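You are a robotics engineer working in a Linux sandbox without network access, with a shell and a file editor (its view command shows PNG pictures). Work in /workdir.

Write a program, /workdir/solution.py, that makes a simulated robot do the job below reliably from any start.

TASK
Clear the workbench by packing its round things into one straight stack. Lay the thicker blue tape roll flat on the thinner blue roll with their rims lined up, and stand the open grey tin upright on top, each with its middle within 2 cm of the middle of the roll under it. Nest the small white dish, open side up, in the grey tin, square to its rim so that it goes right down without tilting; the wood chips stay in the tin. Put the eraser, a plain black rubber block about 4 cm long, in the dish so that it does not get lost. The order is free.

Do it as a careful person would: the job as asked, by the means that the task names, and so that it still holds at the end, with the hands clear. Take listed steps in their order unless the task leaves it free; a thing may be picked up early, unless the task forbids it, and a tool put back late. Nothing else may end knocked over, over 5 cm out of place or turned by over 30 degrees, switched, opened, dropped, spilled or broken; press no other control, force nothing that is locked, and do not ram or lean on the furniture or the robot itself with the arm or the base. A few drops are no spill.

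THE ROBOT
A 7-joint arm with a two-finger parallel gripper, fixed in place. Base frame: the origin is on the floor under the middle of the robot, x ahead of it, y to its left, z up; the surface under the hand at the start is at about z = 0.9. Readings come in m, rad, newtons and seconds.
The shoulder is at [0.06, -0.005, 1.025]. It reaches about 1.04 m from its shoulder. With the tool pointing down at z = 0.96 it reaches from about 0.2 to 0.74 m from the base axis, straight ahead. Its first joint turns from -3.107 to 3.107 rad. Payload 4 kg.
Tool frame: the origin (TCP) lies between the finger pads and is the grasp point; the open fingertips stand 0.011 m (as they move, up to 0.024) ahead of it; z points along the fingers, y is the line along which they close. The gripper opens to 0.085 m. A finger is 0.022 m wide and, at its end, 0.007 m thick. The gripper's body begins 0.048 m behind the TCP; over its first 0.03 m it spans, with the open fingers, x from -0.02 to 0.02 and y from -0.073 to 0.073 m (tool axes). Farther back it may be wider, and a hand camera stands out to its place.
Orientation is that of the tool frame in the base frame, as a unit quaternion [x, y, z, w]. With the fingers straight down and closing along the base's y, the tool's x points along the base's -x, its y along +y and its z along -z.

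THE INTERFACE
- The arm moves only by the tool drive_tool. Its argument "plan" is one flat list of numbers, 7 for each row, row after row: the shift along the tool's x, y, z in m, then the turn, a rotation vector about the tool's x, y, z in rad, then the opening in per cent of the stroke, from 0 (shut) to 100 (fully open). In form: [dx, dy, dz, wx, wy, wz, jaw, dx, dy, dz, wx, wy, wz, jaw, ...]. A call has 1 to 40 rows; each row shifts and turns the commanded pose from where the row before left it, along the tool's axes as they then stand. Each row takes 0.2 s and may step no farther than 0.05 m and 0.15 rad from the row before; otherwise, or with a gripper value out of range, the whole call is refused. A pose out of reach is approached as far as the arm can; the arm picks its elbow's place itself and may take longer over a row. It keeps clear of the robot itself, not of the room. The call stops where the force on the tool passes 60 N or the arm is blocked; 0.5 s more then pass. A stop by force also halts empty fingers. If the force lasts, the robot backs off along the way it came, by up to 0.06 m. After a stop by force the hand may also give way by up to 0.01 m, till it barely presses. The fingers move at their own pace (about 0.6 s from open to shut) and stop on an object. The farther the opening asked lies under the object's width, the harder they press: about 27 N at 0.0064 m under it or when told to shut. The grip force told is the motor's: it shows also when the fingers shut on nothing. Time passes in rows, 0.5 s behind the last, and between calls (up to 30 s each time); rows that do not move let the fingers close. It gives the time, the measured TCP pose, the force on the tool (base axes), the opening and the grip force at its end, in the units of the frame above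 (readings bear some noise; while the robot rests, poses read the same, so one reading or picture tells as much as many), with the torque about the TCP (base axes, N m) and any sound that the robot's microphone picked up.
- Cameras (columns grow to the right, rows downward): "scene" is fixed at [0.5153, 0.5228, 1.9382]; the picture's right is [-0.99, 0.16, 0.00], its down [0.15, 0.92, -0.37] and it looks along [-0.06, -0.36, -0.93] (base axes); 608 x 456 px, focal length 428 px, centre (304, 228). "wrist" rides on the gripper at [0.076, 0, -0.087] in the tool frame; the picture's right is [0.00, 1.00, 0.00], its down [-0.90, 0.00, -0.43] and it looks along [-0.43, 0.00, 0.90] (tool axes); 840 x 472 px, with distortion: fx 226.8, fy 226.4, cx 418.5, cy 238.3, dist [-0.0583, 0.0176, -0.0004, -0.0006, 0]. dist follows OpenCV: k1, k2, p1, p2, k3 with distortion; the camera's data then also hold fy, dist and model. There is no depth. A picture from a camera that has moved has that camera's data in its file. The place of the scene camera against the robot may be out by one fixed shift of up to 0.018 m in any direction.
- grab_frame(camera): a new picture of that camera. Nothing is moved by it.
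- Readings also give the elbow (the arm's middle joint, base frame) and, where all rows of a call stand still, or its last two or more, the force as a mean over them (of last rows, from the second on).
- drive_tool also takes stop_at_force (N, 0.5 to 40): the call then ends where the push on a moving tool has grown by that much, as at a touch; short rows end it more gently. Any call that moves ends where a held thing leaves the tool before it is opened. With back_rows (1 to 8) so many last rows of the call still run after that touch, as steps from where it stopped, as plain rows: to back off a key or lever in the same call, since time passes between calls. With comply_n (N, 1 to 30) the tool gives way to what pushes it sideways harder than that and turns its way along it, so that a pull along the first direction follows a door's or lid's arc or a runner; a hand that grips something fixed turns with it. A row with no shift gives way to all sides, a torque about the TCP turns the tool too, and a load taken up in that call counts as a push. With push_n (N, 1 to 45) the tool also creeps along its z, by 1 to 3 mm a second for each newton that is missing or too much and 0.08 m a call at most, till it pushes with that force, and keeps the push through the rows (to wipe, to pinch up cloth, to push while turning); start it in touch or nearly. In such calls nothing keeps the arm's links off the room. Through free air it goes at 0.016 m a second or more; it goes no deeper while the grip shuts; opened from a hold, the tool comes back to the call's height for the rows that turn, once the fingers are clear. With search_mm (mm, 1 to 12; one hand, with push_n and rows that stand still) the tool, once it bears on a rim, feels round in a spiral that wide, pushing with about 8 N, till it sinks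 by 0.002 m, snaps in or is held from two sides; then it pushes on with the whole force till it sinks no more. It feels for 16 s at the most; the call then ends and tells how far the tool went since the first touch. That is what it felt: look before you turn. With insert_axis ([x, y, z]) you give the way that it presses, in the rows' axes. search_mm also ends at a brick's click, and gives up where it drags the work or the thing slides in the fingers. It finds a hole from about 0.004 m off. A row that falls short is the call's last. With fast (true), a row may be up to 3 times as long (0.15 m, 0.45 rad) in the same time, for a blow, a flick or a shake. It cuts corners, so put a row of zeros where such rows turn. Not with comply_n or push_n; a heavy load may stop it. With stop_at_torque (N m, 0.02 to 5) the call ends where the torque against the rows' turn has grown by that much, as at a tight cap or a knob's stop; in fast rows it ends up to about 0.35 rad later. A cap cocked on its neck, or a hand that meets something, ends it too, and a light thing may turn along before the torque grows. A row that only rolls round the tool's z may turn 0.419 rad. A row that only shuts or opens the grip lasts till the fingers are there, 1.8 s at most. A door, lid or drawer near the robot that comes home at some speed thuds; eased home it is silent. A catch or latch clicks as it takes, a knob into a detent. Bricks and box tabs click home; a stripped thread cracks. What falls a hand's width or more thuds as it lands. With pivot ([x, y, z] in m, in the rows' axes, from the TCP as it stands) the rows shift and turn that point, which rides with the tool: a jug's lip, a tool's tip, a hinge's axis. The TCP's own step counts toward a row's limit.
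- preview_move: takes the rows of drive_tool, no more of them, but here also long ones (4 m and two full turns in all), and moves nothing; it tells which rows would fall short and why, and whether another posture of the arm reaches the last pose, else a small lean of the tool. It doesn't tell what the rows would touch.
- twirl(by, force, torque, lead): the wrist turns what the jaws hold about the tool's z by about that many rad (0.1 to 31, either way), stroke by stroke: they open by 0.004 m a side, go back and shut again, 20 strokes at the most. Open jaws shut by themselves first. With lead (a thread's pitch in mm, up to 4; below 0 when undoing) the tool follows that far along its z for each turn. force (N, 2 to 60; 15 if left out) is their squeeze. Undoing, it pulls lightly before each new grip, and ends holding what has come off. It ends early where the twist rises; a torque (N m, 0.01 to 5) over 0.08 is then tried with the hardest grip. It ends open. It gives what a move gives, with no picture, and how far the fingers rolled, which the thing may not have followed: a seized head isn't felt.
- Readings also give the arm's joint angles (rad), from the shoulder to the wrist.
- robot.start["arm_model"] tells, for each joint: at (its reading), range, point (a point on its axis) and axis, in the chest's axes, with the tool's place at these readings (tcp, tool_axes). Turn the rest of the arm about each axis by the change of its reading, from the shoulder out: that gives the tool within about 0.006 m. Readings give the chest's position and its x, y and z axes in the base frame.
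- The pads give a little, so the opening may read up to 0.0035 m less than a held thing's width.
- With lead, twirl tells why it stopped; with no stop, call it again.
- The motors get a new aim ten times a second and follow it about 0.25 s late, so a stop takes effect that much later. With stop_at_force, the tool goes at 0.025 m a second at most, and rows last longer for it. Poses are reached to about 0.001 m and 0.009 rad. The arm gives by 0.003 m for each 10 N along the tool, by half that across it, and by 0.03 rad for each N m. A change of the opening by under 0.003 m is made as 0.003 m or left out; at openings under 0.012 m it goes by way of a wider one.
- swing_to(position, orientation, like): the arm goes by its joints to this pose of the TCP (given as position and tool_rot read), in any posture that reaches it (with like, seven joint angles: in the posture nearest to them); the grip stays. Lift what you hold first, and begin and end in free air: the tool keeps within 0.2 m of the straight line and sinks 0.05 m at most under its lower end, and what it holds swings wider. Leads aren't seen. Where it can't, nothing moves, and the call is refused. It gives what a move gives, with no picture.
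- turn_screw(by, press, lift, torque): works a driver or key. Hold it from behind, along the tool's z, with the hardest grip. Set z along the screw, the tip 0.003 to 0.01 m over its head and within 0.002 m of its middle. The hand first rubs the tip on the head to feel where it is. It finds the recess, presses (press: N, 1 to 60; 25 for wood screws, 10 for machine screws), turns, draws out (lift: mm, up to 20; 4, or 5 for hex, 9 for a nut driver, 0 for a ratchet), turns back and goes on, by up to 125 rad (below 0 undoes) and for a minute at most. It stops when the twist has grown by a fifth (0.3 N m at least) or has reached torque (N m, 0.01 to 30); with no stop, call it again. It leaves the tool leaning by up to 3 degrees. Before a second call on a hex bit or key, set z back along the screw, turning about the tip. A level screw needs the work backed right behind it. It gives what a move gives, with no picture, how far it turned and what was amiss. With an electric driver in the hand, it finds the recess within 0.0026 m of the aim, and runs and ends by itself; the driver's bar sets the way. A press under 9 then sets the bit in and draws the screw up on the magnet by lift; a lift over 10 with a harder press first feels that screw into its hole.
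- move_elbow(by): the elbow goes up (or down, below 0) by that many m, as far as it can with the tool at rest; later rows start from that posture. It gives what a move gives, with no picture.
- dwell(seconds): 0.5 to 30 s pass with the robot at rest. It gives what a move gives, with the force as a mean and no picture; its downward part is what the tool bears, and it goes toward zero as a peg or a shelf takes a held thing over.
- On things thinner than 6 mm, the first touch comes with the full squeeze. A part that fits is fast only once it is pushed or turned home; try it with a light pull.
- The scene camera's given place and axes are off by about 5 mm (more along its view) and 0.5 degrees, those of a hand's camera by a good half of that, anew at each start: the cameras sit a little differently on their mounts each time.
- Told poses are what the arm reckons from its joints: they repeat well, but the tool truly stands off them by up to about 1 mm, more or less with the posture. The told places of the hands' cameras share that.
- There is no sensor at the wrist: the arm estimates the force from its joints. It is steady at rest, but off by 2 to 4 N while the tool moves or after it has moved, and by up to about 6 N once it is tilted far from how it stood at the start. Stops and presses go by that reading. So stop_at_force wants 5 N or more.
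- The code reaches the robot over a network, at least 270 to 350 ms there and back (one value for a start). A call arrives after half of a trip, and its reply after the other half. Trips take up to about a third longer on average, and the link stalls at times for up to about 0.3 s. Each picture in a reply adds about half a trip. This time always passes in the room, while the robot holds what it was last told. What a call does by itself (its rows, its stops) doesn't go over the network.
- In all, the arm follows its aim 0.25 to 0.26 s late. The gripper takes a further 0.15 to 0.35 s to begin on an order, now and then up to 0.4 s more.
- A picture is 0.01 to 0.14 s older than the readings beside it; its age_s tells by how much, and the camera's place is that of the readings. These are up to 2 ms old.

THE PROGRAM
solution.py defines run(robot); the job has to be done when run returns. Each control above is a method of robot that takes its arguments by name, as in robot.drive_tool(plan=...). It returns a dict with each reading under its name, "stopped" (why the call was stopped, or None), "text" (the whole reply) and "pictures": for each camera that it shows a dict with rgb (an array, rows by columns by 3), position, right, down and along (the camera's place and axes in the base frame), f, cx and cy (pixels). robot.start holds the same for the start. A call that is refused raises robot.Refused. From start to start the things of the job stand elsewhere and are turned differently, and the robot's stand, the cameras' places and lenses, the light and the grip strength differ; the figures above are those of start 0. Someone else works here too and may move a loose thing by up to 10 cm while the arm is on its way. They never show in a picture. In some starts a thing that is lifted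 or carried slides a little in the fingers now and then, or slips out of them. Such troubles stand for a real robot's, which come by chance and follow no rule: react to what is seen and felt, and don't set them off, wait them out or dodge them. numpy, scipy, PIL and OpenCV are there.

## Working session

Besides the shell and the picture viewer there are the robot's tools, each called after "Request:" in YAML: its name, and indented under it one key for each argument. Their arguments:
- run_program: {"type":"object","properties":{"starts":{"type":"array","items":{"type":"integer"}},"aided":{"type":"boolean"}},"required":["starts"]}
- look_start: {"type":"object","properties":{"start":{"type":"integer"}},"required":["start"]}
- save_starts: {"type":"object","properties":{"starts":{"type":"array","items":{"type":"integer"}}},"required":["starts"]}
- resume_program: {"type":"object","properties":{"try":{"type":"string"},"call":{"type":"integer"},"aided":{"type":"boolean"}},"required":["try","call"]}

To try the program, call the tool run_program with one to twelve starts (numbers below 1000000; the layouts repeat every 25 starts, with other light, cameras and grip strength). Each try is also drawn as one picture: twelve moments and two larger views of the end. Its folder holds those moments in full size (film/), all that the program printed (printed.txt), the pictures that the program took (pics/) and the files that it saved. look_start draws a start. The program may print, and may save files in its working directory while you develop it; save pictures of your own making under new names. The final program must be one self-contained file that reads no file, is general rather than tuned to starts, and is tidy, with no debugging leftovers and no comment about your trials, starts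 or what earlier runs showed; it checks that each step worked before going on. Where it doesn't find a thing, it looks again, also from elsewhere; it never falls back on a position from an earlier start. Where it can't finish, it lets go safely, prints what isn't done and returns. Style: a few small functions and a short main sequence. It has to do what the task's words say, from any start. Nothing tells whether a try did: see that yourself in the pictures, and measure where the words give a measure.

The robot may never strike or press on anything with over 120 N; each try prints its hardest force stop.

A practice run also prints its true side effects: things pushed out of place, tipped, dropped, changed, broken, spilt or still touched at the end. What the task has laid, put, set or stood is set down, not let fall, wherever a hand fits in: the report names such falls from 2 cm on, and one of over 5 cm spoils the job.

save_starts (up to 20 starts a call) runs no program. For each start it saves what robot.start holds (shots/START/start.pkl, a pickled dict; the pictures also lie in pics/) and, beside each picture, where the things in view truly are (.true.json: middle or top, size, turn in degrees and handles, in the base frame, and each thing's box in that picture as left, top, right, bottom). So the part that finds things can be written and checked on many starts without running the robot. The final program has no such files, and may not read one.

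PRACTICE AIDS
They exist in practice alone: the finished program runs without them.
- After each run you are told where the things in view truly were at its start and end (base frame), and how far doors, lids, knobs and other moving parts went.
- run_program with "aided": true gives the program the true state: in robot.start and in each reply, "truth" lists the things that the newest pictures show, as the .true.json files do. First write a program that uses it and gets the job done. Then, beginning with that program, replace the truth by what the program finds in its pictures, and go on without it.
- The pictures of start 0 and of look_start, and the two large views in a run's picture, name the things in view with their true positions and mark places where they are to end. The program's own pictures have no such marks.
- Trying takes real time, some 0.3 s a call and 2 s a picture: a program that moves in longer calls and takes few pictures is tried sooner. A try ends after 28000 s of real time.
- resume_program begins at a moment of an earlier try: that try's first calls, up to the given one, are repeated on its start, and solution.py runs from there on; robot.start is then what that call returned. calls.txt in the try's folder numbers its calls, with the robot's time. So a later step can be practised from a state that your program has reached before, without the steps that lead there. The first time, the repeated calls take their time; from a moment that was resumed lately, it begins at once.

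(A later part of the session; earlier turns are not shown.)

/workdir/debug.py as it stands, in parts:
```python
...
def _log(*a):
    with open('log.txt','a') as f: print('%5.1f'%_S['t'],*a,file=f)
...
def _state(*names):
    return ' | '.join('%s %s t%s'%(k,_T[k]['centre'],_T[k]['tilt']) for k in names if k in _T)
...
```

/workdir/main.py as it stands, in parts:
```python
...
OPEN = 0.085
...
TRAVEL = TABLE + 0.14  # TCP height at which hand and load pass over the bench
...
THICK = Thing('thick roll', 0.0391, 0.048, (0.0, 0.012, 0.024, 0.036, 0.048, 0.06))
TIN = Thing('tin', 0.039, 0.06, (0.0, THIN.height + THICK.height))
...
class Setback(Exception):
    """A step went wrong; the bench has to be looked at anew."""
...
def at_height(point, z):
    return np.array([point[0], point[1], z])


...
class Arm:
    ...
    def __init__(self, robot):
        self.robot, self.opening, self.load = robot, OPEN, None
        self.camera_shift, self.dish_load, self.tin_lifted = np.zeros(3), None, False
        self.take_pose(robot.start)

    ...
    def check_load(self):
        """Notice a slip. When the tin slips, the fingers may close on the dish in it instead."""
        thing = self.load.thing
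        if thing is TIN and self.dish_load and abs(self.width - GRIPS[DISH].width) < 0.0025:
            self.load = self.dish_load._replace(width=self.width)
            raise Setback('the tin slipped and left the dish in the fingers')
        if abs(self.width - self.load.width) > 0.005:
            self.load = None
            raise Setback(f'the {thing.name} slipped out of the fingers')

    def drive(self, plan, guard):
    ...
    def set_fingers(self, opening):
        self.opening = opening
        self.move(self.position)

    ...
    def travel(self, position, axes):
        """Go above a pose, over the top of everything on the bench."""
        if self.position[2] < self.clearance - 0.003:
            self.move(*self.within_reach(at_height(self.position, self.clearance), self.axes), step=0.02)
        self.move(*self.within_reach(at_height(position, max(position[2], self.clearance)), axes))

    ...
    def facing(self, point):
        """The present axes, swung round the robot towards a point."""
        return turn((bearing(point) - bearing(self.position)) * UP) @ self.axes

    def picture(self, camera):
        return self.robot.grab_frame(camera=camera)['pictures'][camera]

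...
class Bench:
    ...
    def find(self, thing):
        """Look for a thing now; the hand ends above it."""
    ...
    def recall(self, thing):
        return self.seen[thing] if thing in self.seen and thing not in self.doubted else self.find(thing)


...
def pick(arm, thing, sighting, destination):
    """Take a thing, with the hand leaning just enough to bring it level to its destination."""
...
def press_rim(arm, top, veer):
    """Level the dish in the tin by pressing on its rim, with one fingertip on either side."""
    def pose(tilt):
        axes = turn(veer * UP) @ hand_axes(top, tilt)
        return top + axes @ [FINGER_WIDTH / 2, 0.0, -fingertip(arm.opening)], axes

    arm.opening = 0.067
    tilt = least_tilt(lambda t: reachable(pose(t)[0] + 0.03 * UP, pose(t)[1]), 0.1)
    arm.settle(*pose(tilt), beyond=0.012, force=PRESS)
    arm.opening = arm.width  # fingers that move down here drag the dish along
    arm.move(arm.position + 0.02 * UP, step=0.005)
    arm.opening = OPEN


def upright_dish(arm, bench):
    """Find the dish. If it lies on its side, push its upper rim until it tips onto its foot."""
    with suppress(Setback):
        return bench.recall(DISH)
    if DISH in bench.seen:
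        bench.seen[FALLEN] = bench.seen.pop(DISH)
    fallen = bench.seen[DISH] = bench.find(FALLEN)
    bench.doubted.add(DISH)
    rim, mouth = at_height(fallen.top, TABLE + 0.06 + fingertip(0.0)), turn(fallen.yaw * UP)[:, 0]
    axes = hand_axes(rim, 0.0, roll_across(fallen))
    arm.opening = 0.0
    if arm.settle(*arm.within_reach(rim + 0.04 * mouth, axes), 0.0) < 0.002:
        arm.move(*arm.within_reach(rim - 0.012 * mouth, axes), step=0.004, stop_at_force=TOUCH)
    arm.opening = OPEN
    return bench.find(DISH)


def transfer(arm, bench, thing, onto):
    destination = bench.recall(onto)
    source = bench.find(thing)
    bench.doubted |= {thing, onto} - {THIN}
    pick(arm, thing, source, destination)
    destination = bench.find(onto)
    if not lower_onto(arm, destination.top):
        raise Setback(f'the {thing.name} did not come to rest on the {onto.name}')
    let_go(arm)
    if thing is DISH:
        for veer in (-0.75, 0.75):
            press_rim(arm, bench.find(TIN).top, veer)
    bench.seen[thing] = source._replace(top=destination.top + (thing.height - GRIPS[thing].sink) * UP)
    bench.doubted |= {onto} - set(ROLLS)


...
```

```bash
cd /workdir && for d in runs/052_*; do echo == $d; grep -nE "SAY|RESULT|MOVED|PICK|FOUND|SETTLE|LOOSE" $d/log.txt | cut -c1-200 | tail -n +18; done
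```

```text
== runs/052_start1082
71:117.4 FOUND dish [ 0.5859 -0.0065  0.937 ] err [0.9 0.5 0.5] chips 0.00 dark 0.00 calls 3
75:127.6 SETTLE -2.5 eraser
80:131.8 LOOSE eraser [0.588, -0.006, 0.91] t0
84:134.9 FOUND dish [ 0.5869 -0.0059  0.937 ] err [0.9 0.1 0.5] chips 0.00 dark 0.15 calls 3
87:137.6 FOUND tin [0.7949 0.082  0.96  ] err [ 0.9 -0.  -0. ] chips 0.25 dark 0.00 calls 2
88:137.6 PICK tin
92:146.9 SETTLE -inf -
95:149.9 PICKED tool tilt 19 w 0.0788 tin [0.795, 0.082, 0.955] t0
98:153.8 SAY Setback: the tin slipped out of the fingers
105:164.3 FOUND tin [0.6721 0.1613 0.96  ] err [ 1.1  0.3 -0. ] chips 0.22 dark 0.00 calls 4
108:166.6 FOUND thick roll [0.6925 0.3098 0.9742] err [0.5 0.8 1.2]  calls 2
111:170.6 FOUND dish [ 0.5869 -0.0059  0.937 ] err [0.9 0.1 0.5] chips 0.00 dark 0.14 calls 2
112:170.6 PICK dish
116:181.2 SETTLE -inf -
119:184.3 PICKED tool tilt 1 w 0.0736 dish [0.586, -0.006, 0.943] t0
123:187.7 FOUND tin [0.6717 0.1618 0.96  ] err [ 0.7  0.8 -0. ] chips 0.20 dark 0.00 calls 3
127:195.8 SETTLE -0.2 dish
129:197.4 MOVED dish [0.67, 0.162, 0.955] [0.672, 0.161, 0.946] tilt 9 tcp before 0.020 after 0.020
130:197.4 MOVED eraser [0.671, 0.162, 0.947] [0.673, 0.161, 0.937] tilt 9 tcp before 0.028 after 0.028
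133:199.1 LOOSE dish [0.672, 0.161, 0.946] t9
137:201.6 FOUND tin [0.6721 0.1627 0.96  ] err [ 1.1 -1.3 -0. ] chips 0.00 dark 0.20 calls 3
141:210.8 SETTLE 4.3 - PRESS dish [0.674, 0.162, 0.945] t11 | tin [0.671, 0.164, 0.93] t0
146:216.5 FOUND tin [0.6737 0.1636 0.96  ] err [ 2.7 -0.4 -0. ] chips 0.00 dark 0.19 calls 3
150:225.8 SETTLE 0.0 - PRESS dish [0.673, 0.163, 0.945] t13 | tin [0.67, 0.165, 0.93] t0
155:231.4 FOUND tin [0.6704 0.1651 0.96  ] err [ 2.4 -0.9 -0. ] chips 0.00 dark 0.20 calls 3
158:233.0 FOUND tin [0.6705 0.1652 0.96  ] err [ 2.5 -0.8 -0. ] chips 0.00 dark 0.20 calls 2
159:233.0 PICK tin
163:241.6 SETTLE -inf -
166:244.5 PICKED tool tilt 14 w 0.0784 tin [0.669, 0.165, 0.954] t0
170:247.8 FOUND thick roll [0.6925 0.3097 0.9743] err [0.5 0.7 1.3]  calls 3
174:254.3 SETTLE -3.0 tin
178:257.4 LOOSE tin [0.694, 0.304, 1.003] t0
182:260.6 FOUND tin [0.6966 0.3033 1.033 ] err [ 2.6 -0.7  0. ] chips 0.00 dark 0.20 calls 3
184:263.1 SAY Done.
186:263.1 RESULT thick roll [ 1.  1. 37.] t0 tin [ 2. -5. 54.] t0 dish [ 4. -2. 15.] t15 eraser [ 1.  0. -9.] t15
== runs/052_start772
67:104.9 PICKED tool tilt 5 w 0.0185 eraser [0.338, 0.627, 0.938] t5
71:111.1 FOUND dish [0.5695 0.0965 0.937 ] err [-1.5  0.5  0.5] chips 0.00 dark 0.00 calls 3
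75:120.8 SETTLE -1.0 eraser
80:125.4 LOOSE eraser [0.569, 0.097, 0.91] t0
84:128.4 FOUND dish [0.5693 0.0969 0.937 ] err [-0.7  0.9  0.5] chips 0.00 dark 0.11 calls 3
87:131.0 FOUND tin [0.7798 0.0009 0.96  ] err [-1.2  0.9 -0. ] chips 0.24 dark 0.02 calls 2
88:131.0 PICK tin
92:140.2 SETTLE -inf -
95:143.7 PICKED tool tilt 28 w 0.0792 tin [0.78, 0.001, 0.953] t0
99:147.4 FOUND thick roll [0.792  0.2758 0.9739] err [-1.   0.8  0.9]  calls 3
103:153.7 SETTLE -1.0 tin
107:157.6 LOOSE tin [0.796, 0.27, 1.003] t0
111:161.1 FOUND tin [0.7936 0.2713 1.033 ] err [-2.4  1.3  0. ] chips 0.24 dark 0.00 calls 3
114:163.8 FOUND dish [0.5698 0.097  0.937 ] err [-0.2  1.   0.5] chips 0.00 dark 0.12 calls 2
115:163.8 PICK dish
119:176.3 SETTLE -inf -
122:179.1 PICKED tool tilt 32 w 0.0736 dish [0.57, 0.097, 0.943] t0
124:180.7 SAY Setback: the dish slipped out of the fingers
130:187.4 FOUND dish [0.5709 0.084  0.937 ] err [-1.1  1.   0.5] chips 0.00 dark 0.08 calls 2
131:187.4 PICK dish
135:199.8 SETTLE -inf -
138:202.6 PICKED tool tilt 32 w 0.0736 dish [0.571, 0.084, 0.943] t0
142:206.7 FOUND tin [0.7959 0.2714 1.033 ] err [-0.1  1.4  0. ] chips 0.13 dark 0.00 calls 3
146:214.2 SETTLE 4.0 dish
148:215.5 MOVED dish [0.795, 0.271, 1.033] [0.796, 0.27, 1.018] tilt 1 tcp before 0.019 after 0.018
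149:215.5 MOVED eraser [0.797, 0.269, 1.025] [0.797, 0.269, 1.009] tilt 1 tcp before 0.027 after 0.026
152:217.1 LOOSE dish [0.796, 0.27, 1.018] t1
156:219.7 FOUND tin [0.7952 0.2711 1.033 ] err [-0.8  1.1  0. ] chips 0.00 dark 0.20 calls 3
160:227.9 SETTLE 1.7 - PRESS dish [0.796, 0.27, 1.017] t1 | tin [0.796, 0.27, 1.003] t0
165:233.4 FOUND tin [0.7945 0.271  1.033 ] err [-0.5  1.   0. ] chips 0.00 dark 0.20 calls 3
169:242.0 SETTLE 1.7 - PRESS dish [0.795, 0.27, 1.017] t1 | tin [0.795, 0.27, 1.003] t0
174:247.3 FOUND tin [0.7943 0.2712 1.033 ] err [-0.7  1.2  0. ] chips 0.00 dark 0.21 calls 3
176:250.0 SAY Done.
178:250.0 RESULT thick roll [ 5.  1. 37.] t0 tin [ 2. -5. 54.] t0 dish [ 0.  0. 15.] t1 eraser [ 1. -1. -9.] t1
```

View /workdir/runs/052_start1082/film.png

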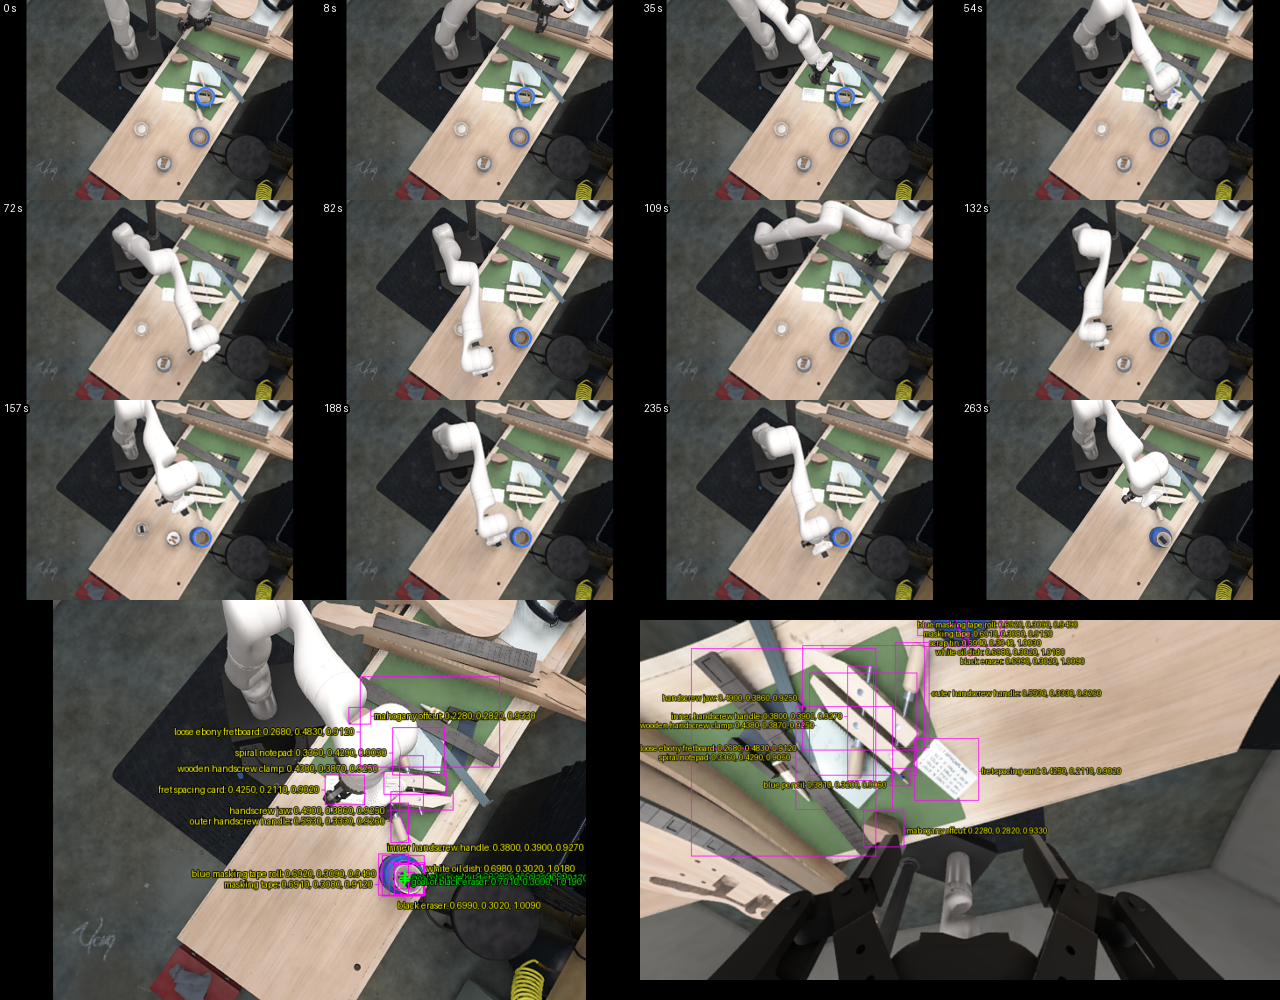

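```bash
cd /workdir && cp main.py main_v5b.py && python3 - <<'E'
s=open('main.py').read()
s=s.replace('''        self.camera_shift, self.dish_load, self.tin_lifted = np.zeros(3), None, False
''','''        self.camera_shift, self.dish_load = np.zeros(3), None
        self.tin_lifted, self.dropped = False, None
''')
s=s.replace('''            self.load = None
            raise Setback(f'the {thing.name} slipped out of the fingers')
''','''            self.load, self.dropped = None, thing
            raise Setback(f'the {thing.name} slipped out of the fingers')
''')
s=s.replace('''def upright_dish(arm, bench):''','''def level_dish(arm, bench):
    for veer in (-0.75, 0.75):
        press_rim(arm, bench.find(TIN).top, veer)
    arm.dropped = None


def upright_dish(arm, bench):''')
s=s.replace('''def transfer(arm, bench, thing, onto):
    destination = bench.recall(onto)
''','''def transfer(arm, bench, thing, onto):
    if thing is TIN and arm.dropped is TIN:  # its fall may have tilted the dish
        level_dish(arm, bench)
    destination = bench.recall(onto)
''')
s=s.replace('''        for veer in (-0.75, 0.75):
            press_rim(arm, bench.find(TIN).top, veer)
    bench.seen''','''        level_dish(arm, bench)
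    bench.seen''')
s=s.replace('''    """Level the dish in the tin by pressing on its rim, with one fingertip on either side."""''','''    """Press on the rim of the dish in the tin, with one fingertip on either side."""''')
open('main.py','w').write(s)
E
diff main_v5b.py main.py
cat > exp8.py <<'E'

_tr=transfer; _staged=[]
def transfer(arm,bench,thing,onto):
    if thing is TIN and not _staged:
        _staged.append(1)
        dest=bench.recall(onto); src=bench.find(TIN); bench.doubted|={TIN,THICK}
        pick(arm,TIN,src,dest)
        mid=at_height(arm.position*0.75+dest.top*0.25,TRAVEL)
        arm.travel(mid,arm.facing(mid))
        _log('SAY before drop',_state('dish','tin','eraser'))
        arm.load=None; arm.set_fingers(OPEN); arm.dropped=TIN
        arm.picture('wrist')
        _log('SAY after drop',_state('dish','tin','eraser'))
        raise Setback('staged drop')
    _tr(arm,bench,thing,onto)
E
cat main.py debug.py exp8.py > solution.py; python3 -c "import ast;ast.parse(open('solution.py').read())"
```

```text
327c327,328
<         self.camera_shift, self.dish_load, self.tin_lifted = np.zeros(3), None, False
---
>         self.camera_shift, self.dish_load = np.zeros(3), None
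>         self.tin_lifted, self.dropped = False, None
377c378
<             self.load = None
---
>             self.load, self.dropped = None, thing
608c609
<     """Level the dish in the tin by pressing on its rim, with one fingertip on either side."""
---
>     """Press on the rim of the dish in the tin, with one fingertip on either side."""
620a622,627
> def level_dish(arm, bench):
>     for veer in (-0.75, 0.75):
>         press_rim(arm, bench.find(TIN).top, veer)
>     arm.dropped = None
> 
> 
638a646,647
>     if thing is TIN and arm.dropped is TIN:  # its fall may have tilted the dish
>         level_dish(arm, bench)
648,649c657
<         for veer in (-0.75, 0.75):
<             press_rim(arm, bench.find(TIN).top, veer)
---
>         level_dish(arm, bench)
```

Request:
run_program:
  starts: [1163,590,824,226,252,278,304,330]
  aided: true

```text
start 1163: the program ran to its end; ended at 353 s after 181 calls; force stops 0; side effects: none; picture: runs/053_start1163/film.png
truly, at the start (base frame, m): blue masking tape roll middle [0.516, 0.405, 0.971], turned -45.0 degrees; masking tape middle [0.827, 0.179, 0.912], turned 92.0 degrees; scrap tin middle [0.798, 0.014, 0.93], turned -134.0 degrees; white oil dish middle [0.56, 0.064, 0.918], turned -27.0 degrees; black eraser middle [0.338, 0.627, 0.914], turned -39.0 degrees; fret spacing card middle [0.46, 0.246, 0.902], turned -107.0 degrees; mahogany offcut middle [0.263, 0.317, 0.933], turned -90.0 degrees; blue pencil middle [0.416, 0.356, 0.906], turned -117.0 degrees; inner handscrew handle middle [0.416, 0.425, 0.927], turned to -0.0 degrees (shut 0.0, open 360.0); wooden handscrew clamp middle [0.473, 0.422, 0.925], turned -108.0 degrees; outer handscrew handle middle [0.588, 0.369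, 0.926], turned to -0.0 degrees (shut 0.0, open 360.0); handscrew jaw middle [0.525, 0.421, 0.925], turned to -0.0 degrees (shut -12.0, open 38.0)
truly, at the end (base frame, m): blue masking tape roll middle [0.831, 0.18, 0.949], turned -73.0 degrees; masking tape middle [0.827, 0.179, 0.912], turned 92.0 degrees; scrap tin middle [0.834, 0.177, 1.003], turned -115.0 degrees; white oil dish middle [0.834, 0.177, 1.014], turned -12.0 degrees; black eraser middle [0.833, 0.178, 1.005], turned -161.0 degrees; fret spacing card middle [0.46, 0.246, 0.902], turned -107.0 degrees; outer handscrew handle middle [0.588, 0.369, 0.926], turned to -0.0 degrees (shut 0.0, open 360.0); blue pencil middle [0.416, 0.356, 0.906], turned -117.0 degrees; mahogany offcut middle [0.263, 0.317, 0.933], turned -90.0 degrees; wooden handscrew clamp middle [0.473, 0.422, 0.925], turned -108.0 degrees; handscrew jaw middle [0.525, 0.421, 0.925], turned to -0.0 degrees (shut -12.0, open 38.0); inner handscrew handle middle [0.416, 0.425, 0.927], turned to 0.0 degrees (shut 0.0, open 360.0)
truly, parts that move: inner handscrew handle turns from 0 (shut) to 360 (open) degrees: -0 at the start, -0 to -0 on the way, 0 at the end; outer handscrew handle turns from 0 (shut) to 360 (open) degrees: -0 at the start, -0 to -0 on the way, -0 at the end; handscrew jaw turns from -12 (shut) to 38 (open) degrees: -0 at the start, -0 to -0 on the way, -0 at the end
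Setback: stopped in row 4: the held thing left the tool; the commanded pose is now the measured one
Setback: the tin slipped out of the fingers
Setback: the tin slipped out of the fingers
Done.

start 590: the program ran to its end; ended at 282 s after 157 calls; force stops 0; side effects: none; picture: runs/053_start590/film.png
truly, at the start (base frame, m): blue masking tape roll middle [0.445, 0.405, 0.971], turned -45.0 degrees; masking tape middle [0.682, 0.098, 0.912], turned 50.0 degrees; scrap tin middle [0.517, 0.015, 0.93], turned -174.0 degrees; white oil dish middle [0.458, 0.124, 0.918], turned -143.0 degrees; black eraser middle [0.268, 0.627, 0.914], turned -39.0 degrees; inner handscrew handle middle [0.345, 0.425, 0.927], turned to -0.0 degrees (shut 0.0, open 360.0); blue pencil middle [0.346, 0.356, 0.906], turned -117.0 degrees; wooden handscrew clamp middle [0.402, 0.422, 0.925], turned -108.0 degrees; mahogany offcut middle [0.193, 0.317, 0.933], turned -90.0 degrees; fret spacing card middle [0.389, 0.246, 0.902], turned -107.0 degrees; handscrew jaw middle [0.455, 0.421, 0.925], turned to -0.0 degrees (shut -12.0, open 38.0); outer handscrew handle middle [0.518, 0.369, 0.926], turned to -0.0 degrees (shut 0.0, open 360.0); spiral notepad middle [0.301, 0.464, 0.905], turned -111.0 degrees; loose ebony fretboard middle [0.233, 0.518, 0.912], turned -132.0 degrees; green bench mat middle [0.212, 0.519, 0.901], turned -45.0 degrees; small glue bottle middle [0.211, 0.555, 0.911], turned -133.0 degrees
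truly, at the end (base frame, m): blue masking tape roll middle [0.681, 0.098, 0.949], turned -80.0 degrees; masking tape middle [0.682, 0.098, 0.912], turned 50.0 degrees; scrap tin middle [0.681, 0.092, 1.003], turned -170.0 degrees; white oil dish middle [0.682, 0.094, 1.013], turned -144.0 degrees; black eraser middle [0.681, 0.093, 1.004], turned -159.0 degrees; fret spacing card middle [0.389, 0.246, 0.902], turned -107.0 degrees; outer handscrew handle middle [0.518, 0.369, 0.926], turned to -0.0 degrees (shut 0.0, open 360.0); blue pencil middle [0.346, 0.356, 0.906], turned -117.0 degrees; handscrew jaw middle [0.455, 0.421, 0.925], turned to -0.0 degrees (shut -12.0, open 38.0)
truly, parts that move: inner handscrew handle turns from 0 (shut) to 360 (open) degrees: -0 at the start, -0 to -0 on the way, 0 at the end; handscrew jaw turns from -12 (shut) to 38 (open) degrees: -0 at the start, -0 to -0 on the way, -0 at the end; outer handscrew handle turns from 0 (shut) to 360 (open) degrees: -0 at the start, -0 to -0 on the way, -0 at the end
Setback: staged drop
Done.

start 824: the program ran to its end; ended at 948 s after 582 calls; force stops 0; side effects: oil dish tipped; scrap tin tipped; chip tipped; chip tipped; chip tipped; scrap tin was dropped, not set down; picture: runs/053_start824/film.png
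truly, at the start (base frame, m): blue masking tape roll middle [0.516, 0.405, 0.971], turned -45.0 degrees; masking tape middle [0.832, 0.273, 0.912], turned -123.0 degrees; scrap tin middle [0.729, -0.135, 0.93], turned -43.0 degrees; white oil dish middle [0.589, 0.073, 0.918], turned 68.0 degrees; black eraser middle [0.339, 0.627, 0.914], turned -39.0 degrees; fret spacing card middle [0.46, 0.246, 0.902], turned -107.0 degrees; mahogany offcut middle [0.263, 0.317, 0.933], turned -90.0 degrees
truly, at the end (base frame, m): blue masking tape roll middle [0.831, 0.273, 0.949], turned -59.0 degrees; masking tape middle [0.832, 0.273, 0.912], turned -123.0 degrees; scrap tin middle [0.826, -0.02, 0.938], turned -92.0 degrees; white oil dish middle [0.866, -0.023, 0.932], turned 86.0 degrees; black eraser middle [0.905, -0.017, 0.908], turned 43.0 degrees
truly, parts that move: outer handscrew handle turns from 0 (shut) to 360 (open) degrees: -0 at the start, -0 to -0 on the way, -0 at the end; handscrew jaw turns from -12 (shut) to 38 (open) degrees: -0 at the start, -0 to -0 on the way, -0 at the end; inner handscrew handle turns from 0 (shut) to 360 (open) degrees: -0 at the start, -0 to -0 on the way, 0 at the end; blue bar clamp pad slides from 0 (shut) to 25 (open) mm: -0 at the start, -0 to -0 on the way, -0 at the end; blue bar clamp jaw slides from 0 (shut) to 420 (open) mm: 0 at the start, 0 to 0 on the way, 0 at the end; blue bar clamp handle turns from 0 (shut) to 360 (open) degrees: -0 at the start, -0 to -0 on the way, -0 at the end; vice jaw slides from 0 (shut) to 130 (open) mm: 14 at the start, 14 to 14 on the way, 14 at the end
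Setback: staged drop
Setback: cannot find the tin
Setback: cannot find the tin
Setback: cannot find the tin
Setback: cannot find the tin
Setback: cannot find the tin
Setback: cannot find the tin
Not done or not confirmed: thick roll to thin roll, eraser to dish, dish to tin, tin to thick roll.

start 226: the program ran to its end; ended at 307 s after 161 calls; force stops 0; side effects: chip tipped; picture: runs/053_start226/film.png
truly, at the start (base frame, m): blue masking tape roll middle [0.48, 0.37, 0.971], turned -45.0 degrees; masking tape middle [0.76, 0.091, 0.912], turned 121.0 degrees; scrap tin middle [0.574, -0.048, 0.93], turned 3.0 degrees; white oil dish middle [0.605, 0.205, 0.918], turned 21.0 degrees; black eraser middle [0.303, 0.592, 0.914], turned -39.0 degrees; fret spacing card middle [0.425, 0.21, 0.902], turned -107.0 degrees; blue pencil middle [0.381, 0.32, 0.906], turned -117.0 degrees; wooden handscrew clamp middle [0.438, 0.387, 0.925], turned -108.0 degrees; inner handscrew handle middle [0.38, 0.39, 0.927], turned to -0.0 degrees (shut 0.0, open 360.0); mahogany offcut middle [0.228, 0.281, 0.933], turned -90.0 degrees; handscrew jaw middle [0.49, 0.386, 0.925], turned to -0.0 degrees (shut -12.0, open 38.0); outer handscrew handle middle [0.553, 0.333, 0.926], turned to -0.0 degrees (shut 0.0, open 360.0); spiral notepad middle [0.336, 0.428, 0.905], turned -111.0 degrees; loose ebony fretboard middle [0.268, 0.483, 0.912], turned -132.0 degrees; green bench mat middle [0.247, 0.483, 0.901], turned -45.0 degrees; steel hook rule middle [0.41, 0.545, 0.907], turned -155.0 degrees
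truly, at the end (base frame, m): blue masking tape roll middle [0.761, 0.093, 0.949], turned -74.0 degrees; masking tape middle [0.76, 0.091, 0.912], turned 121.0 degrees; scrap tin middle [0.762, 0.086, 1.003], turned 9.0 degrees; white oil dish middle [0.762, 0.086, 1.015], turned 9.0 degrees; black eraser middle [0.764, 0.085, 1.006], turned -171.0 degrees; fret spacing card middle [0.425, 0.21, 0.902], turned -107.0 degrees; outer handscrew handle middle [0.553, 0.333, 0.926], turned to -0.0 degrees (shut 0.0, open 360.0); blue pencil middle [0.381, 0.32, 0.906], turned -117.0 degrees; handscrew jaw middle [0.49, 0.386, 0.925], turned to -0.0 degrees (shut -12.0, open 38.0); wooden handscrew clamp middle [0.438, 0.387, 0.925], turned -108.0 degrees; mahogany offcut middle [0.228, 0.281, 0.933], turned -90.0 degrees; inner handscrew handle middle [0.38, 0.39, 0.927], turned to 0.0 degrees (shut 0.0, open 360.0)
truly, parts that move: inner handscrew handle turns from 0 (shut) to 360 (open) degrees: -0 at the start, -0 to -0 on the way, 0 at the end; handscrew jaw turns from -12 (shut) to 38 (open) degrees: -0 at the start, -0 to -0 on the way, -0 at the end; outer handscrew handle turns from 0 (shut) to 360 (open) degrees: -0 at the start, -0 to -0 on the way, -0 at the end; blue bar clamp pad slides from 0 (shut) to 25 (open) mm: -0 at the start, -0 to -0 on the way, -0 at the end; blue bar clamp jaw slides from 0 (shut) to 420 (open) mm: 0 at the start, 0 to 0 on the way, 0 at the end; blue bar clamp handle turns from 0 (shut) to 360 (open) degrees: -0 at the start, -0 to -0 on the way, -0 at the end
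Setback: staged drop
Done.

start 252: the program ran to its end; ended at 303 s after 162 calls; force stops 0; side effects: none; picture: runs/053_start252/film.png
truly, at the start (base frame, m): blue masking tape roll middle [0.48, 0.37, 0.971], turned -45.0 degrees; masking tape middle [0.718, 0.227, 0.912], turned -136.0 degrees; scrap tin middle [0.574, -0.102, 0.93], turned 104.0 degrees; white oil dish middle [0.527, 0.05, 0.918], turned 23.0 degrees; black eraser middle [0.303, 0.592, 0.914], turned -39.0 degrees; inner handscrew handle middle [0.38, 0.39, 0.927], turned to -0.0 degrees (shut 0.0, open 360.0); blue pencil middle [0.381, 0.32, 0.906], turned -117.0 degrees; mahogany offcut middle [0.228, 0.282, 0.933], turned -90.0 degrees; wooden handscrew clamp middle [0.438, 0.387, 0.925], turned -108.0 degrees; fret spacing card middle [0.425, 0.211, 0.902], turned -107.0 degrees; handscrew jaw middle [0.49, 0.386, 0.925], turned to -0.0 degrees (shut -12.0, open 38.0); spiral notepad middle [0.336, 0.429, 0.905], turned -111.0 degrees; outer handscrew handle middle [0.553, 0.333, 0.926], turned to -0.0 degrees (shut 0.0, open 360.0); loose ebony fretboard middle [0.268, 0.483, 0.912], turned -132.0 degrees; green bench mat middle [0.247, 0.483, 0.901], turned -45.0 degrees; small glue bottle middle [0.246, 0.52, 0.911], turned -133.0 degrees
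truly, at the end (base frame, m): blue masking tape roll middle [0.717, 0.227, 0.949], turned -61.0 degrees; masking tape middle [0.718, 0.227, 0.912], turned -136.0 degrees; scrap tin middle [0.72, 0.221, 1.003], turned 133.0 degrees; white oil dish middle [0.72, 0.221, 1.016], turned 31.0 degrees; black eraser middle [0.719, 0.221, 1.008], turned -165.0 degrees; fret spacing card middle [0.425, 0.211, 0.902], turned -107.0 degrees; outer handscrew handle middle [0.553, 0.333, 0.926], turned to 0.0 degrees (shut 0.0, open 360.0); blue pencil middle [0.381, 0.32, 0.906], turned -117.0 degrees; wooden handscrew clamp middle [0.438, 0.387, 0.925], turned -108.0 degrees; handscrew jaw middle [0.49, 0.386, 0.925], turned to 0.0 degrees (shut -12.0, open 38.0); inner handscrew handle middle [0.38, 0.39, 0.927], turned to -0.0 degrees (shut 0.0, open 360.0); mahogany offcut middle [0.228, 0.282, 0.933], turned -90.0 degrees; spiral notepad middle [0.336, 0.429, 0.905], turned -111.0 degrees
truly, parts that move: inner handscrew handle turns from 0 (shut) to 360 (open) degrees: -0 at the start, -0 to -0 on the way, -0 at the end; handscrew jaw turns from -12 (shut) to 38 (open) degrees: -0 at the start, -0 to -0 on the way, 0 at the end; outer handscrew handle turns from 0 (shut) to 360 (open) degrees: -0 at the start, -0 to -0 on the way, 0 at the end; blue bar clamp pad slides from 0 (shut) to 25 (open) mm: -0 at the start, -0 to -0 on the way, -0 at the end; blue bar clamp jaw slides from 0 (shut) to 420 (open) mm: 0 at the start, 0 to 0 on the way, 0 at the end; blue bar clamp handle turns from 0 (shut) to 360 (open) degrees: -0 at the start, -0 to -0 on the way, -0 at the end
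Setback: staged drop
Done.

start 278: the program ran to its end; ended at 289 s after 156 calls; force stops 0; side effects: none; picture: runs/053_start278/film.png
truly, at the start (base frame, m): blue masking tape roll middle [0.445, 0.405, 0.971], turned -45.0 degrees; masking tape middle [0.585, 0.184, 0.912], turned 29.0 degrees; scrap tin middle [0.732, -0.032, 0.93], turned 10.0 degrees; white oil dish middle [0.496, -0.001, 0.918], turned 3.0 degrees; black eraser middle [0.268, 0.627, 0.914], turned -39.0 degrees; fret spacing card middle [0.389, 0.246, 0.902], turned -107.0 degrees; blue bar clamp pad middle [0.485, -0.074, 0.747], slid to -0.0 (shut 0.0, open 0.025); wood chip middle [0.729, -0.014, 0.908], turned 18.0 degrees; wood chip middle [0.732, -0.032, 0.908], turned 14.0 degrees; wood chip middle [0.735, -0.049, 0.908], turned 10.0 degrees
truly, at the end (base frame, m): blue masking tape roll middle [0.586, 0.184, 0.949], turned -65.0 degrees; masking tape middle [0.585, 0.184, 0.912], turned 29.0 degrees; scrap tin middle [0.59, 0.179, 1.003], turned 33.0 degrees; white oil dish middle [0.589, 0.179, 1.018], turned 24.0 degrees; black eraser middle [0.591, 0.178, 1.01], turned -158.0 degrees; fret spacing card middle [0.389, 0.246, 0.902], turned -107.0 degrees; outer handscrew handle middle [0.518, 0.369, 0.926], turned to -0.0 degrees (shut 0.0, open 360.0); blue pencil middle [0.346, 0.356, 0.906], turned -117.0 degrees; handscrew jaw middle [0.455, 0.421, 0.925], turned to -0.0 degrees (shut -12.0, open 38.0); wooden handscrew clamp middle [0.402, 0.422, 0.925], turned -108.0 degrees; inner handscrew handle middle [0.345, 0.425, 0.927], turned to -0.0 degrees (shut 0.0, open 360.0); mahogany offcut middle [0.193, 0.317, 0.933], turned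 -90.0 degrees
truly, parts that move: blue bar clamp pad slides from 0 (shut) to 25 (open) mm: -0 at the start, -0 to -0 on the way, -0 at the end; outer handscrew handle turns from 0 (shut) to 360 (open) degrees: -0 at the start, -0 to -0 on the way, -0 at the end; handscrew jaw turns from -12 (shut) to 38 (open) degrees: -0 at the start, -0 to -0 on the way, -0 at the end; inner handscrew handle turns from 0 (shut) to 360 (open) degrees: -0 at the start, -0 to -0 on the way, -0 at the end
Setback: staged drop
Done.

start 304: the program ran to its end; ended at 286 s after 154 calls; force stops 0; side effects: none; picture: runs/053_start304/film.png
truly, at the start (base frame, m): blue masking tape roll middle [0.445, 0.405, 0.971], turned -45.0 degrees; masking tape middle [0.601, 0.194, 0.912], turned -148.0 degrees; scrap tin middle [0.696, -0.1, 0.93], turned -147.0 degrees; white oil dish middle [0.52, 0.06, 0.918], turned 101.0 degrees; black eraser middle [0.268, 0.627, 0.914], turned -39.0 degrees; fret spacing card middle [0.389, 0.246, 0.902], turned -107.0 degrees; mahogany offcut middle [0.193, 0.317, 0.933], turned -90.0 degrees; blue pencil middle [0.346, 0.356, 0.906], turned -117.0 degrees; outer handscrew handle middle [0.518, 0.369, 0.926], turned to -0.0 degrees (shut 0.0, open 360.0); wooden handscrew clamp middle [0.402, 0.422, 0.925], turned -108.0 degrees; inner handscrew handle middle [0.345, 0.425, 0.927], turned to -0.0 degrees (shut 0.0, open 360.0); handscrew jaw middle [0.455, 0.421, 0.925], turned to -0.0 degrees (shut -12.0, open 38.0)
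truly, at the end (base frame, m): blue masking tape roll middle [0.6, 0.193, 0.949], turned -67.0 degrees; masking tape middle [0.601, 0.194, 0.912], turned -148.0 degrees; scrap tin middle [0.603, 0.187, 1.003], turned -117.0 degrees; white oil dish middle [0.604, 0.186, 1.014], turned 115.0 degrees; black eraser middle [0.605, 0.185, 1.006], turned -155.0 degrees; fret spacing card middle [0.389, 0.246, 0.902], turned -107.0 degrees; outer handscrew handle middle [0.518, 0.369, 0.926], turned to -0.0 degrees (shut 0.0, open 360.0); blue pencil middle [0.346, 0.356, 0.906], turned -117.0 degrees; handscrew jaw middle [0.455, 0.421, 0.925], turned to -0.0 degrees (shut -12.0, open 38.0); wooden handscrew clamp middle [0.402, 0.422, 0.925], turned -108.0 degrees; inner handscrew handle middle [0.345, 0.425, 0.927], turned to 0.0 degrees (shut 0.0, open 360.0); mahogany offcut middle [0.193, 0.317, 0.933], turned -90.0 degrees
truly, parts that move: outer handscrew handle turns from 0 (shut) to 360 (open) degrees: -0 at the start, -0 to -0 on the way, -0 at the end; inner handscrew handle turns from 0 (shut) to 360 (open) degrees: -0 at the start, -0 to -0 on the way, 0 at the end; handscrew jaw turns from -12 (shut) to 38 (open) degrees: -0 at the start, -0 to -0 on the way, -0 at the end
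Setback: staged drop
Done.

start 330: the program ran to its end; ended at 283 s after 155 calls; force stops 0; side effects: none; picture: runs/053_start330/film.png
truly, at the start (base frame, m): blue masking tape roll middle [0.48, 0.37, 0.971], turned -45.0 degrees; masking tape middle [0.786, 0.058, 0.912], turned -65.0 degrees; scrap tin middle [0.672, -0.025, 0.93], turned -172.0 degrees; white oil dish middle [0.643, 0.17, 0.918], turned -33.0 degrees; black eraser middle [0.303, 0.592, 0.914], turned -39.0 degrees; fret spacing card middle [0.425, 0.211, 0.902], turned -107.0 degrees; mahogany offcut middle [0.228, 0.282, 0.933], turned -90.0 degrees; blue pencil middle [0.381, 0.32, 0.906], turned -117.0 degrees; wood chip middle [0.672, -0.025, 0.908], turned -168.0 degrees; wood chip middle [0.674, -0.043, 0.908], turned -164.0 degrees; outer handscrew handle middle [0.553, 0.333, 0.926], turned to -0.0 degrees (shut 0.0, open 360.0); wooden handscrew clamp middle [0.438, 0.387, 0.925], turned -108.0 degrees
truly, at the end (base frame, m): blue masking tape roll middle [0.791, 0.063, 0.949], turned -76.0 degrees; masking tape middle [0.788, 0.059, 0.912], turned -65.0 degrees; scrap tin middle [0.79, 0.056, 1.003], turned 167.0 degrees; white oil dish middle [0.791, 0.058, 1.014], turned -64.0 degrees; black eraser middle [0.793, 0.061, 1.006], turned 158.0 degrees; fret spacing card middle [0.425, 0.211, 0.902], turned -107.0 degrees; outer handscrew handle middle [0.553, 0.333, 0.926], turned to -0.0 degrees (shut 0.0, open 360.0); blue pencil middle [0.381, 0.32, 0.906], turned -117.0 degrees; handscrew jaw middle [0.49, 0.386, 0.925], turned to -0.0 degrees (shut -12.0, open 38.0); wooden handscrew clamp middle [0.438, 0.387, 0.925], turned -108.0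 degrees
truly, parts that move: outer handscrew handle turns from 0 (shut) to 360 (open) degrees: -0 at the start, -0 to -0 on the way, -0 at the end; handscrew jaw turns from -12 (shut) to 38 (open) degrees: -0 at the start, -0 to -0 on the way, -0 at the end; blue bar clamp pad slides from 0 (shut) to 25 (open) mm: -0 at the start, -0 to -0 on the way, -0 at the end; blue bar clamp handle turns from 0 (shut) to 360 (open) degrees: -0 at the start, -0 to -0 on the way, -0 at the end; blue bar clamp jaw slides from 0 (shut) to 420 (open) mm: 0 at the start, 0 to 0 on the way, 0 at the end; inner handscrew handle turns from 0 (shut) to 360 (open) degrees: -0 at the start, -0 to -0 on the way, 0 at the end
Setback: staged drop
Done.
```

```bash
cd /workdir && for d in runs/053_*; do echo == $d; grep -E "SAY|RESULT|PRESS" $d/log.txt | cut -c1-200 | head -16; done; grep -h "" runs/053_start1163/printed.txt | head -20
```

```text
== runs/053_start1163
173.3 SETTLE -0.1 - PRESS dish [0.798, 0.015, 0.941] t4 | tin [0.799, 0.014, 0.93] t0
189.9 SETTLE 0.6 - PRESS dish [0.798, 0.015, 0.941] t3 | tin [0.799, 0.014, 0.93] t0
191.4 SAY Setback: stopped in row 4: the held thing left the tool; the commanded pose is now the measured one
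216.0 SAY Setback: the tin slipped out of the fingers
240.6 SETTLE -0.4 - PRESS dish [0.794, -0.006, 0.941] t3 | tin [0.795, -0.006, 0.93] t0
256.5 SETTLE 1.9 - PRESS dish [0.794, -0.006, 0.941] t2 | tin [0.795, -0.006, 0.93] t0
278.4 SAY Setback: the tin slipped out of the fingers
302.1 SETTLE 0.7 - PRESS dish [0.709, 0.127, 0.941] t2 | tin [0.71, 0.126, 0.93] t0
316.7 SETTLE 1.7 - PRESS dish [0.71, 0.127, 0.941] t2 | tin [0.71, 0.126, 0.93] t0
352.5 SAY Done.
352.5 RESULT thick roll [ 4.  1. 37.] t0 tin [ 3. -3. 54.] t0 dish [ 0.  0. 11.] t2 eraser [-1.  1. -9.] t2
== runs/053_start226
182.3 SETTLE 0.8 - PRESS dish [0.577, -0.047, 0.942] t1 | tin [0.578, -0.047, 0.93] t0
196.3 SETTLE 0.8 - PRESS dish [0.58, -0.043, 0.942] t1 | tin [0.58, -0.043, 0.93] t0
219.0 SAY before drop dish [0.626, -0.009, 1.032] t1 | tin [0.627, -0.009, 1.02] t0 | eraser [0.626, -0.009, 1.023] t1
220.3 SAY after drop dish [0.727, -0.03, 0.942] t1 | tin [0.727, -0.03, 0.93] t0 | eraser [0.728, -0.031, 0.934] t1
220.3 SAY Setback: staged drop
252.8 SETTLE -0.4 - PRESS dish [0.727, -0.03, 0.942] t1 | tin [0.727, -0.029, 0.93] t0
268.5 SETTLE -0.2 - PRESS dish [0.727, -0.03, 0.942] t1 | tin [0.727, -0.03, 0.93] t0
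307.3 SAY Done.
307.3 RESULT thick roll [ 1.  2. 37.] t0 tin [ 1. -7. 54.] t0 dish [ 0.  0. 12.] t1 eraser [ 2. -1. -9.] t1
== runs/053_start252
184.4 SETTLE 3.4 - PRESS dish [0.573, -0.1, 0.944] t1 | tin [0.572, -0.1, 0.93] t0
199.3 SETTLE 3.0 - PRESS dish [0.573, -0.099, 0.944] t1 | tin [0.573, -0.099, 0.93] t0
221.3 SAY before drop dish [0.606, -0.014, 1.035] t1 | tin [0.605, -0.014, 1.021] t0 | eraser [0.605, -0.013, 1.026] t1
222.7 SAY after drop dish [0.606, -0.018, 0.944] t1 | tin [0.606, -0.018, 0.93] t0 | eraser [0.605, -0.018, 0.935] t1
222.7 SAY Setback: staged drop
251.0 SETTLE 0.8 - PRESS dish [0.609, -0.015, 0.944] t1 | tin [0.609, -0.015, 0.93] t0
266.2 SETTLE 0.1 - PRESS dish [0.609, -0.016, 0.943] t1 | tin [0.609, -0.016, 0.93] t0
303.2 SAY Done.
303.2 RESULT thick roll [-1.  0. 37.] t0 tin [ 3. -6. 54.] t0 dish [ 0.  0. 13.] t1 eraser [-1.  0. -8.] t1
== runs/053_start278
175.4 SETTLE 1.1 - PRESS dish [0.734, -0.032, 0.945] t2 | tin [0.733, -0.031, 0.93] t0
189.9 SETTLE 1.5 - PRESS dish [0.732, -0.032, 0.945] t0 | tin [0.732, -0.032, 0.93] t0
212.5 SAY before drop dish [0.694, 0.023, 1.036] t1 | tin [0.694, 0.023, 1.021] t0 | eraser [0.695, 0.022, 1.028] t1
213.9 SAY after drop dish [0.694, 0.024, 0.945] t1 | tin [0.694, 0.024, 0.93] t0 | eraser [0.695, 0.023, 0.937] t1
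213.9 SAY Setback: staged drop
238.1 SETTLE 2.3 - PRESS dish [0.693, 0.023, 0.945] t1 | tin [0.693, 0.023, 0.93] t0
252.4 SETTLE 3.3 - PRESS dish [0.695, 0.023, 0.945] t0 | tin [0.695, 0.023, 0.93] t0
288.8 SAY Done.
288.8 RESULT thick roll [ 1.  0. 37.] t0 tin [ 4. -5. 54.] t0 dish [-1.  0. 15.] t1 eraser [ 2. -1. -8.] t1
== runs/053_start304
170.7 SETTLE -0.2 - PRESS dish [0.698, -0.1, 0.941] t3 | tin [0.698, -0.099, 0.93] t0
185.3 SETTLE -1.2 - PRESS dish [0.696, -0.096, 0.941] t3 | tin [0.696, -0.096, 0.93] t0
206.7 SAY before drop dish [0.671, -0.024, 1.033] t3 | tin [0.671, -0.023, 1.022] t0 | eraser [0.671, -0.025, 1.024] t3
207.9 SAY after drop dish [0.66, -0.015, 0.941] t3 | tin [0.66, -0.014, 0.93] t0 | eraser [0.661, -0.017, 0.933] t3
207.9 SAY Setback: staged drop
236.1 SETTLE 0.4 - PRESS dish [0.661, -0.014, 0.941] t2 | tin [0.66, -0.014, 0.93] t0
251.2 SETTLE 1.1 - PRESS dish [0.66, -0.013, 0.941] t2 | tin [0.66, -0.013, 0.93] t0
285.9 SAY Done.
285.9 RESULT thick roll [-1. -1. 37.] t0 tin [ 3. -6. 54.] t0 dish [ 1. -1. 11.] t2 eraser [ 1. -1. -8.] t2
== runs/053_start330
170.2 SETTLE 4.5 - PRESS dish [0.673, -0.025, 0.945] t2 | tin [0.672, -0.025, 0.93] t0
184.2 SETTLE 2.5 - PRESS dish [0.672, -0.023, 0.945] t1 | tin [0.672, -0.023, 0.93] t0
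205.9 SAY before drop dish [0.701, -0.004, 1.038] t1 | tin [0.7, -0.004, 1.022] t0 | eraser [0.7, -0.005, 1.029] t1
207.3 SAY after drop dish [0.704, 0.022, 0.943] t11 | tin [0.701, 0.02, 0.93] t0 | eraser [0.707, 0.026, 0.935] t11
207.3 SAY Setback: staged drop
231.2 SETTLE 1.4 - PRESS dish [0.703, 0.021, 0.942] t7 | tin [0.701, 0.02, 0.93] t0
247.8 SETTLE -0.4 - PRESS dish [0.702, 0.021, 0.941] t7 | tin [0.701, 0.02, 0.93] t0
283.1 SAY Done.
283.1 RESULT thick roll [ 3.  4. 37.] t0 tin [-1. -7. 54.] t0 dish [ 1.  2. 11.] t6 eraser [ 2.  3. -8.] t6
== runs/053_start590
171.4 SETTLE 0.0 - PRESS dish [0.516, 0.015, 0.94] t6 | tin [0.515, 0.013, 0.93] t0
185.6 SETTLE 0.4 - PRESS dish [0.515, 0.014, 0.94] t5 | tin [0.515, 0.012, 0.93] t0
207.3 SAY before drop dish [0.556, 0.036, 1.031] t5 | tin [0.556, 0.035, 1.021] t0 | eraser [0.556, 0.039, 1.023] t5
208.8 SAY after drop dish [0.546, 0.019, 0.94] t5 | tin [0.545, 0.017, 0.93] t0 | eraser [0.546, 0.019, 0.931] t5
208.8 SAY Setback: staged drop
231.9 SETTLE 1.8 - PRESS dish [0.545, 0.017, 0.94] t5 | tin [0.544, 0.015, 0.93] t0
246.4 SETTLE 1.4 - PRESS dish [0.546, 0.015, 0.94] t5 | tin [0.546, 0.014, 0.93] t0
282.0 SAY Done.
282.0 RESULT thick roll [-1.  0. 37.] t0 tin [ 0. -6. 54.] t0 dish [ 1.  2. 10.] t5 eraser [-1. -1. -9.] t5
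== runs/053_start824
190.4 SETTLE 0.5 - PRESS dish [0.735, -0.132, 0.945] t1 | tin [0.735, -0.132, 0.93] t0
204.6 SETTLE 3.8 - PRESS dish [0.734, -0.132, 0.945] t1 | tin [0.735, -0.131, 0.93] t0
226.8 SAY before drop dish [0.759, -0.031, 1.037] t1 | tin [0.759, -0.031, 1.021] t0 | eraser [0.759, -0.032, 1.028] t1
228.2 SAY after drop dish [0.866, -0.023, 0.932] t78 | tin [0.826, -0.02, 0.938] t89 | eraser [0.905, -0.017, 0.908] t174
228.2 SAY Setback: staged drop
350.1 SAY Setback: cannot find the tin
465.4 SAY Setback: cannot find the tin
586.5 SAY Setback: cannot find the tin
710.6 SAY Setback: cannot find the tin
828.9 SAY Setback: cannot find the tin
941.8 SAY Setback: cannot find the tin
947.6 SAY Not done or not confirmed: thick roll to thin roll, eraser to dish, dish to tin, tin to thick roll.
947.6 RESULT thick roll [-1.  0. 37.] t0 tin [  -5. -293.  -11.] t89 dish [40. -3. -6.] t78 eraser [ 39.   6. -24.] t174
Setback: stopped in row 4: the held thing left the tool; the commanded pose is now the measured one
Setback: the tin slipped out of the fingers
Setback: the tin slipped out of the fingers
Done.
```

```bash
cd /workdir && ls runs | sed 's/_start.*//' | sort | uniq -c | tr '\n' ' '; echo; for d in runs/03[0-9]* runs/04[0-9]* runs/05*; do [ -f $d/log.txt ] && echo $(basename $d) $(grep RESULT $d/log.txt | sed 's/.*dish/dish/; s/eraser.*//'); done | awk '{print}' | column -c 200 | head -70
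```

```text
      1 003       1 004       1 005       8 006       2 007       2 008       1 009       6 010       2 011       3 012       1 013       4 014      12 015       1 016       1 017       1 018       1 019      10 020       8 021      12 022       4 023       1 024       1 025      12 026       1 027      12 028       1 029       8 030       6 031       4 032       1 033       1 034       1 035       1 036       1 037       1 038       6 039      12 040      12 041       6 042       1 043       1 044       1 045       1 046      12 047       4 048       1 049       4 050       4 051       2 052       8 053 bash: column: command not found
```

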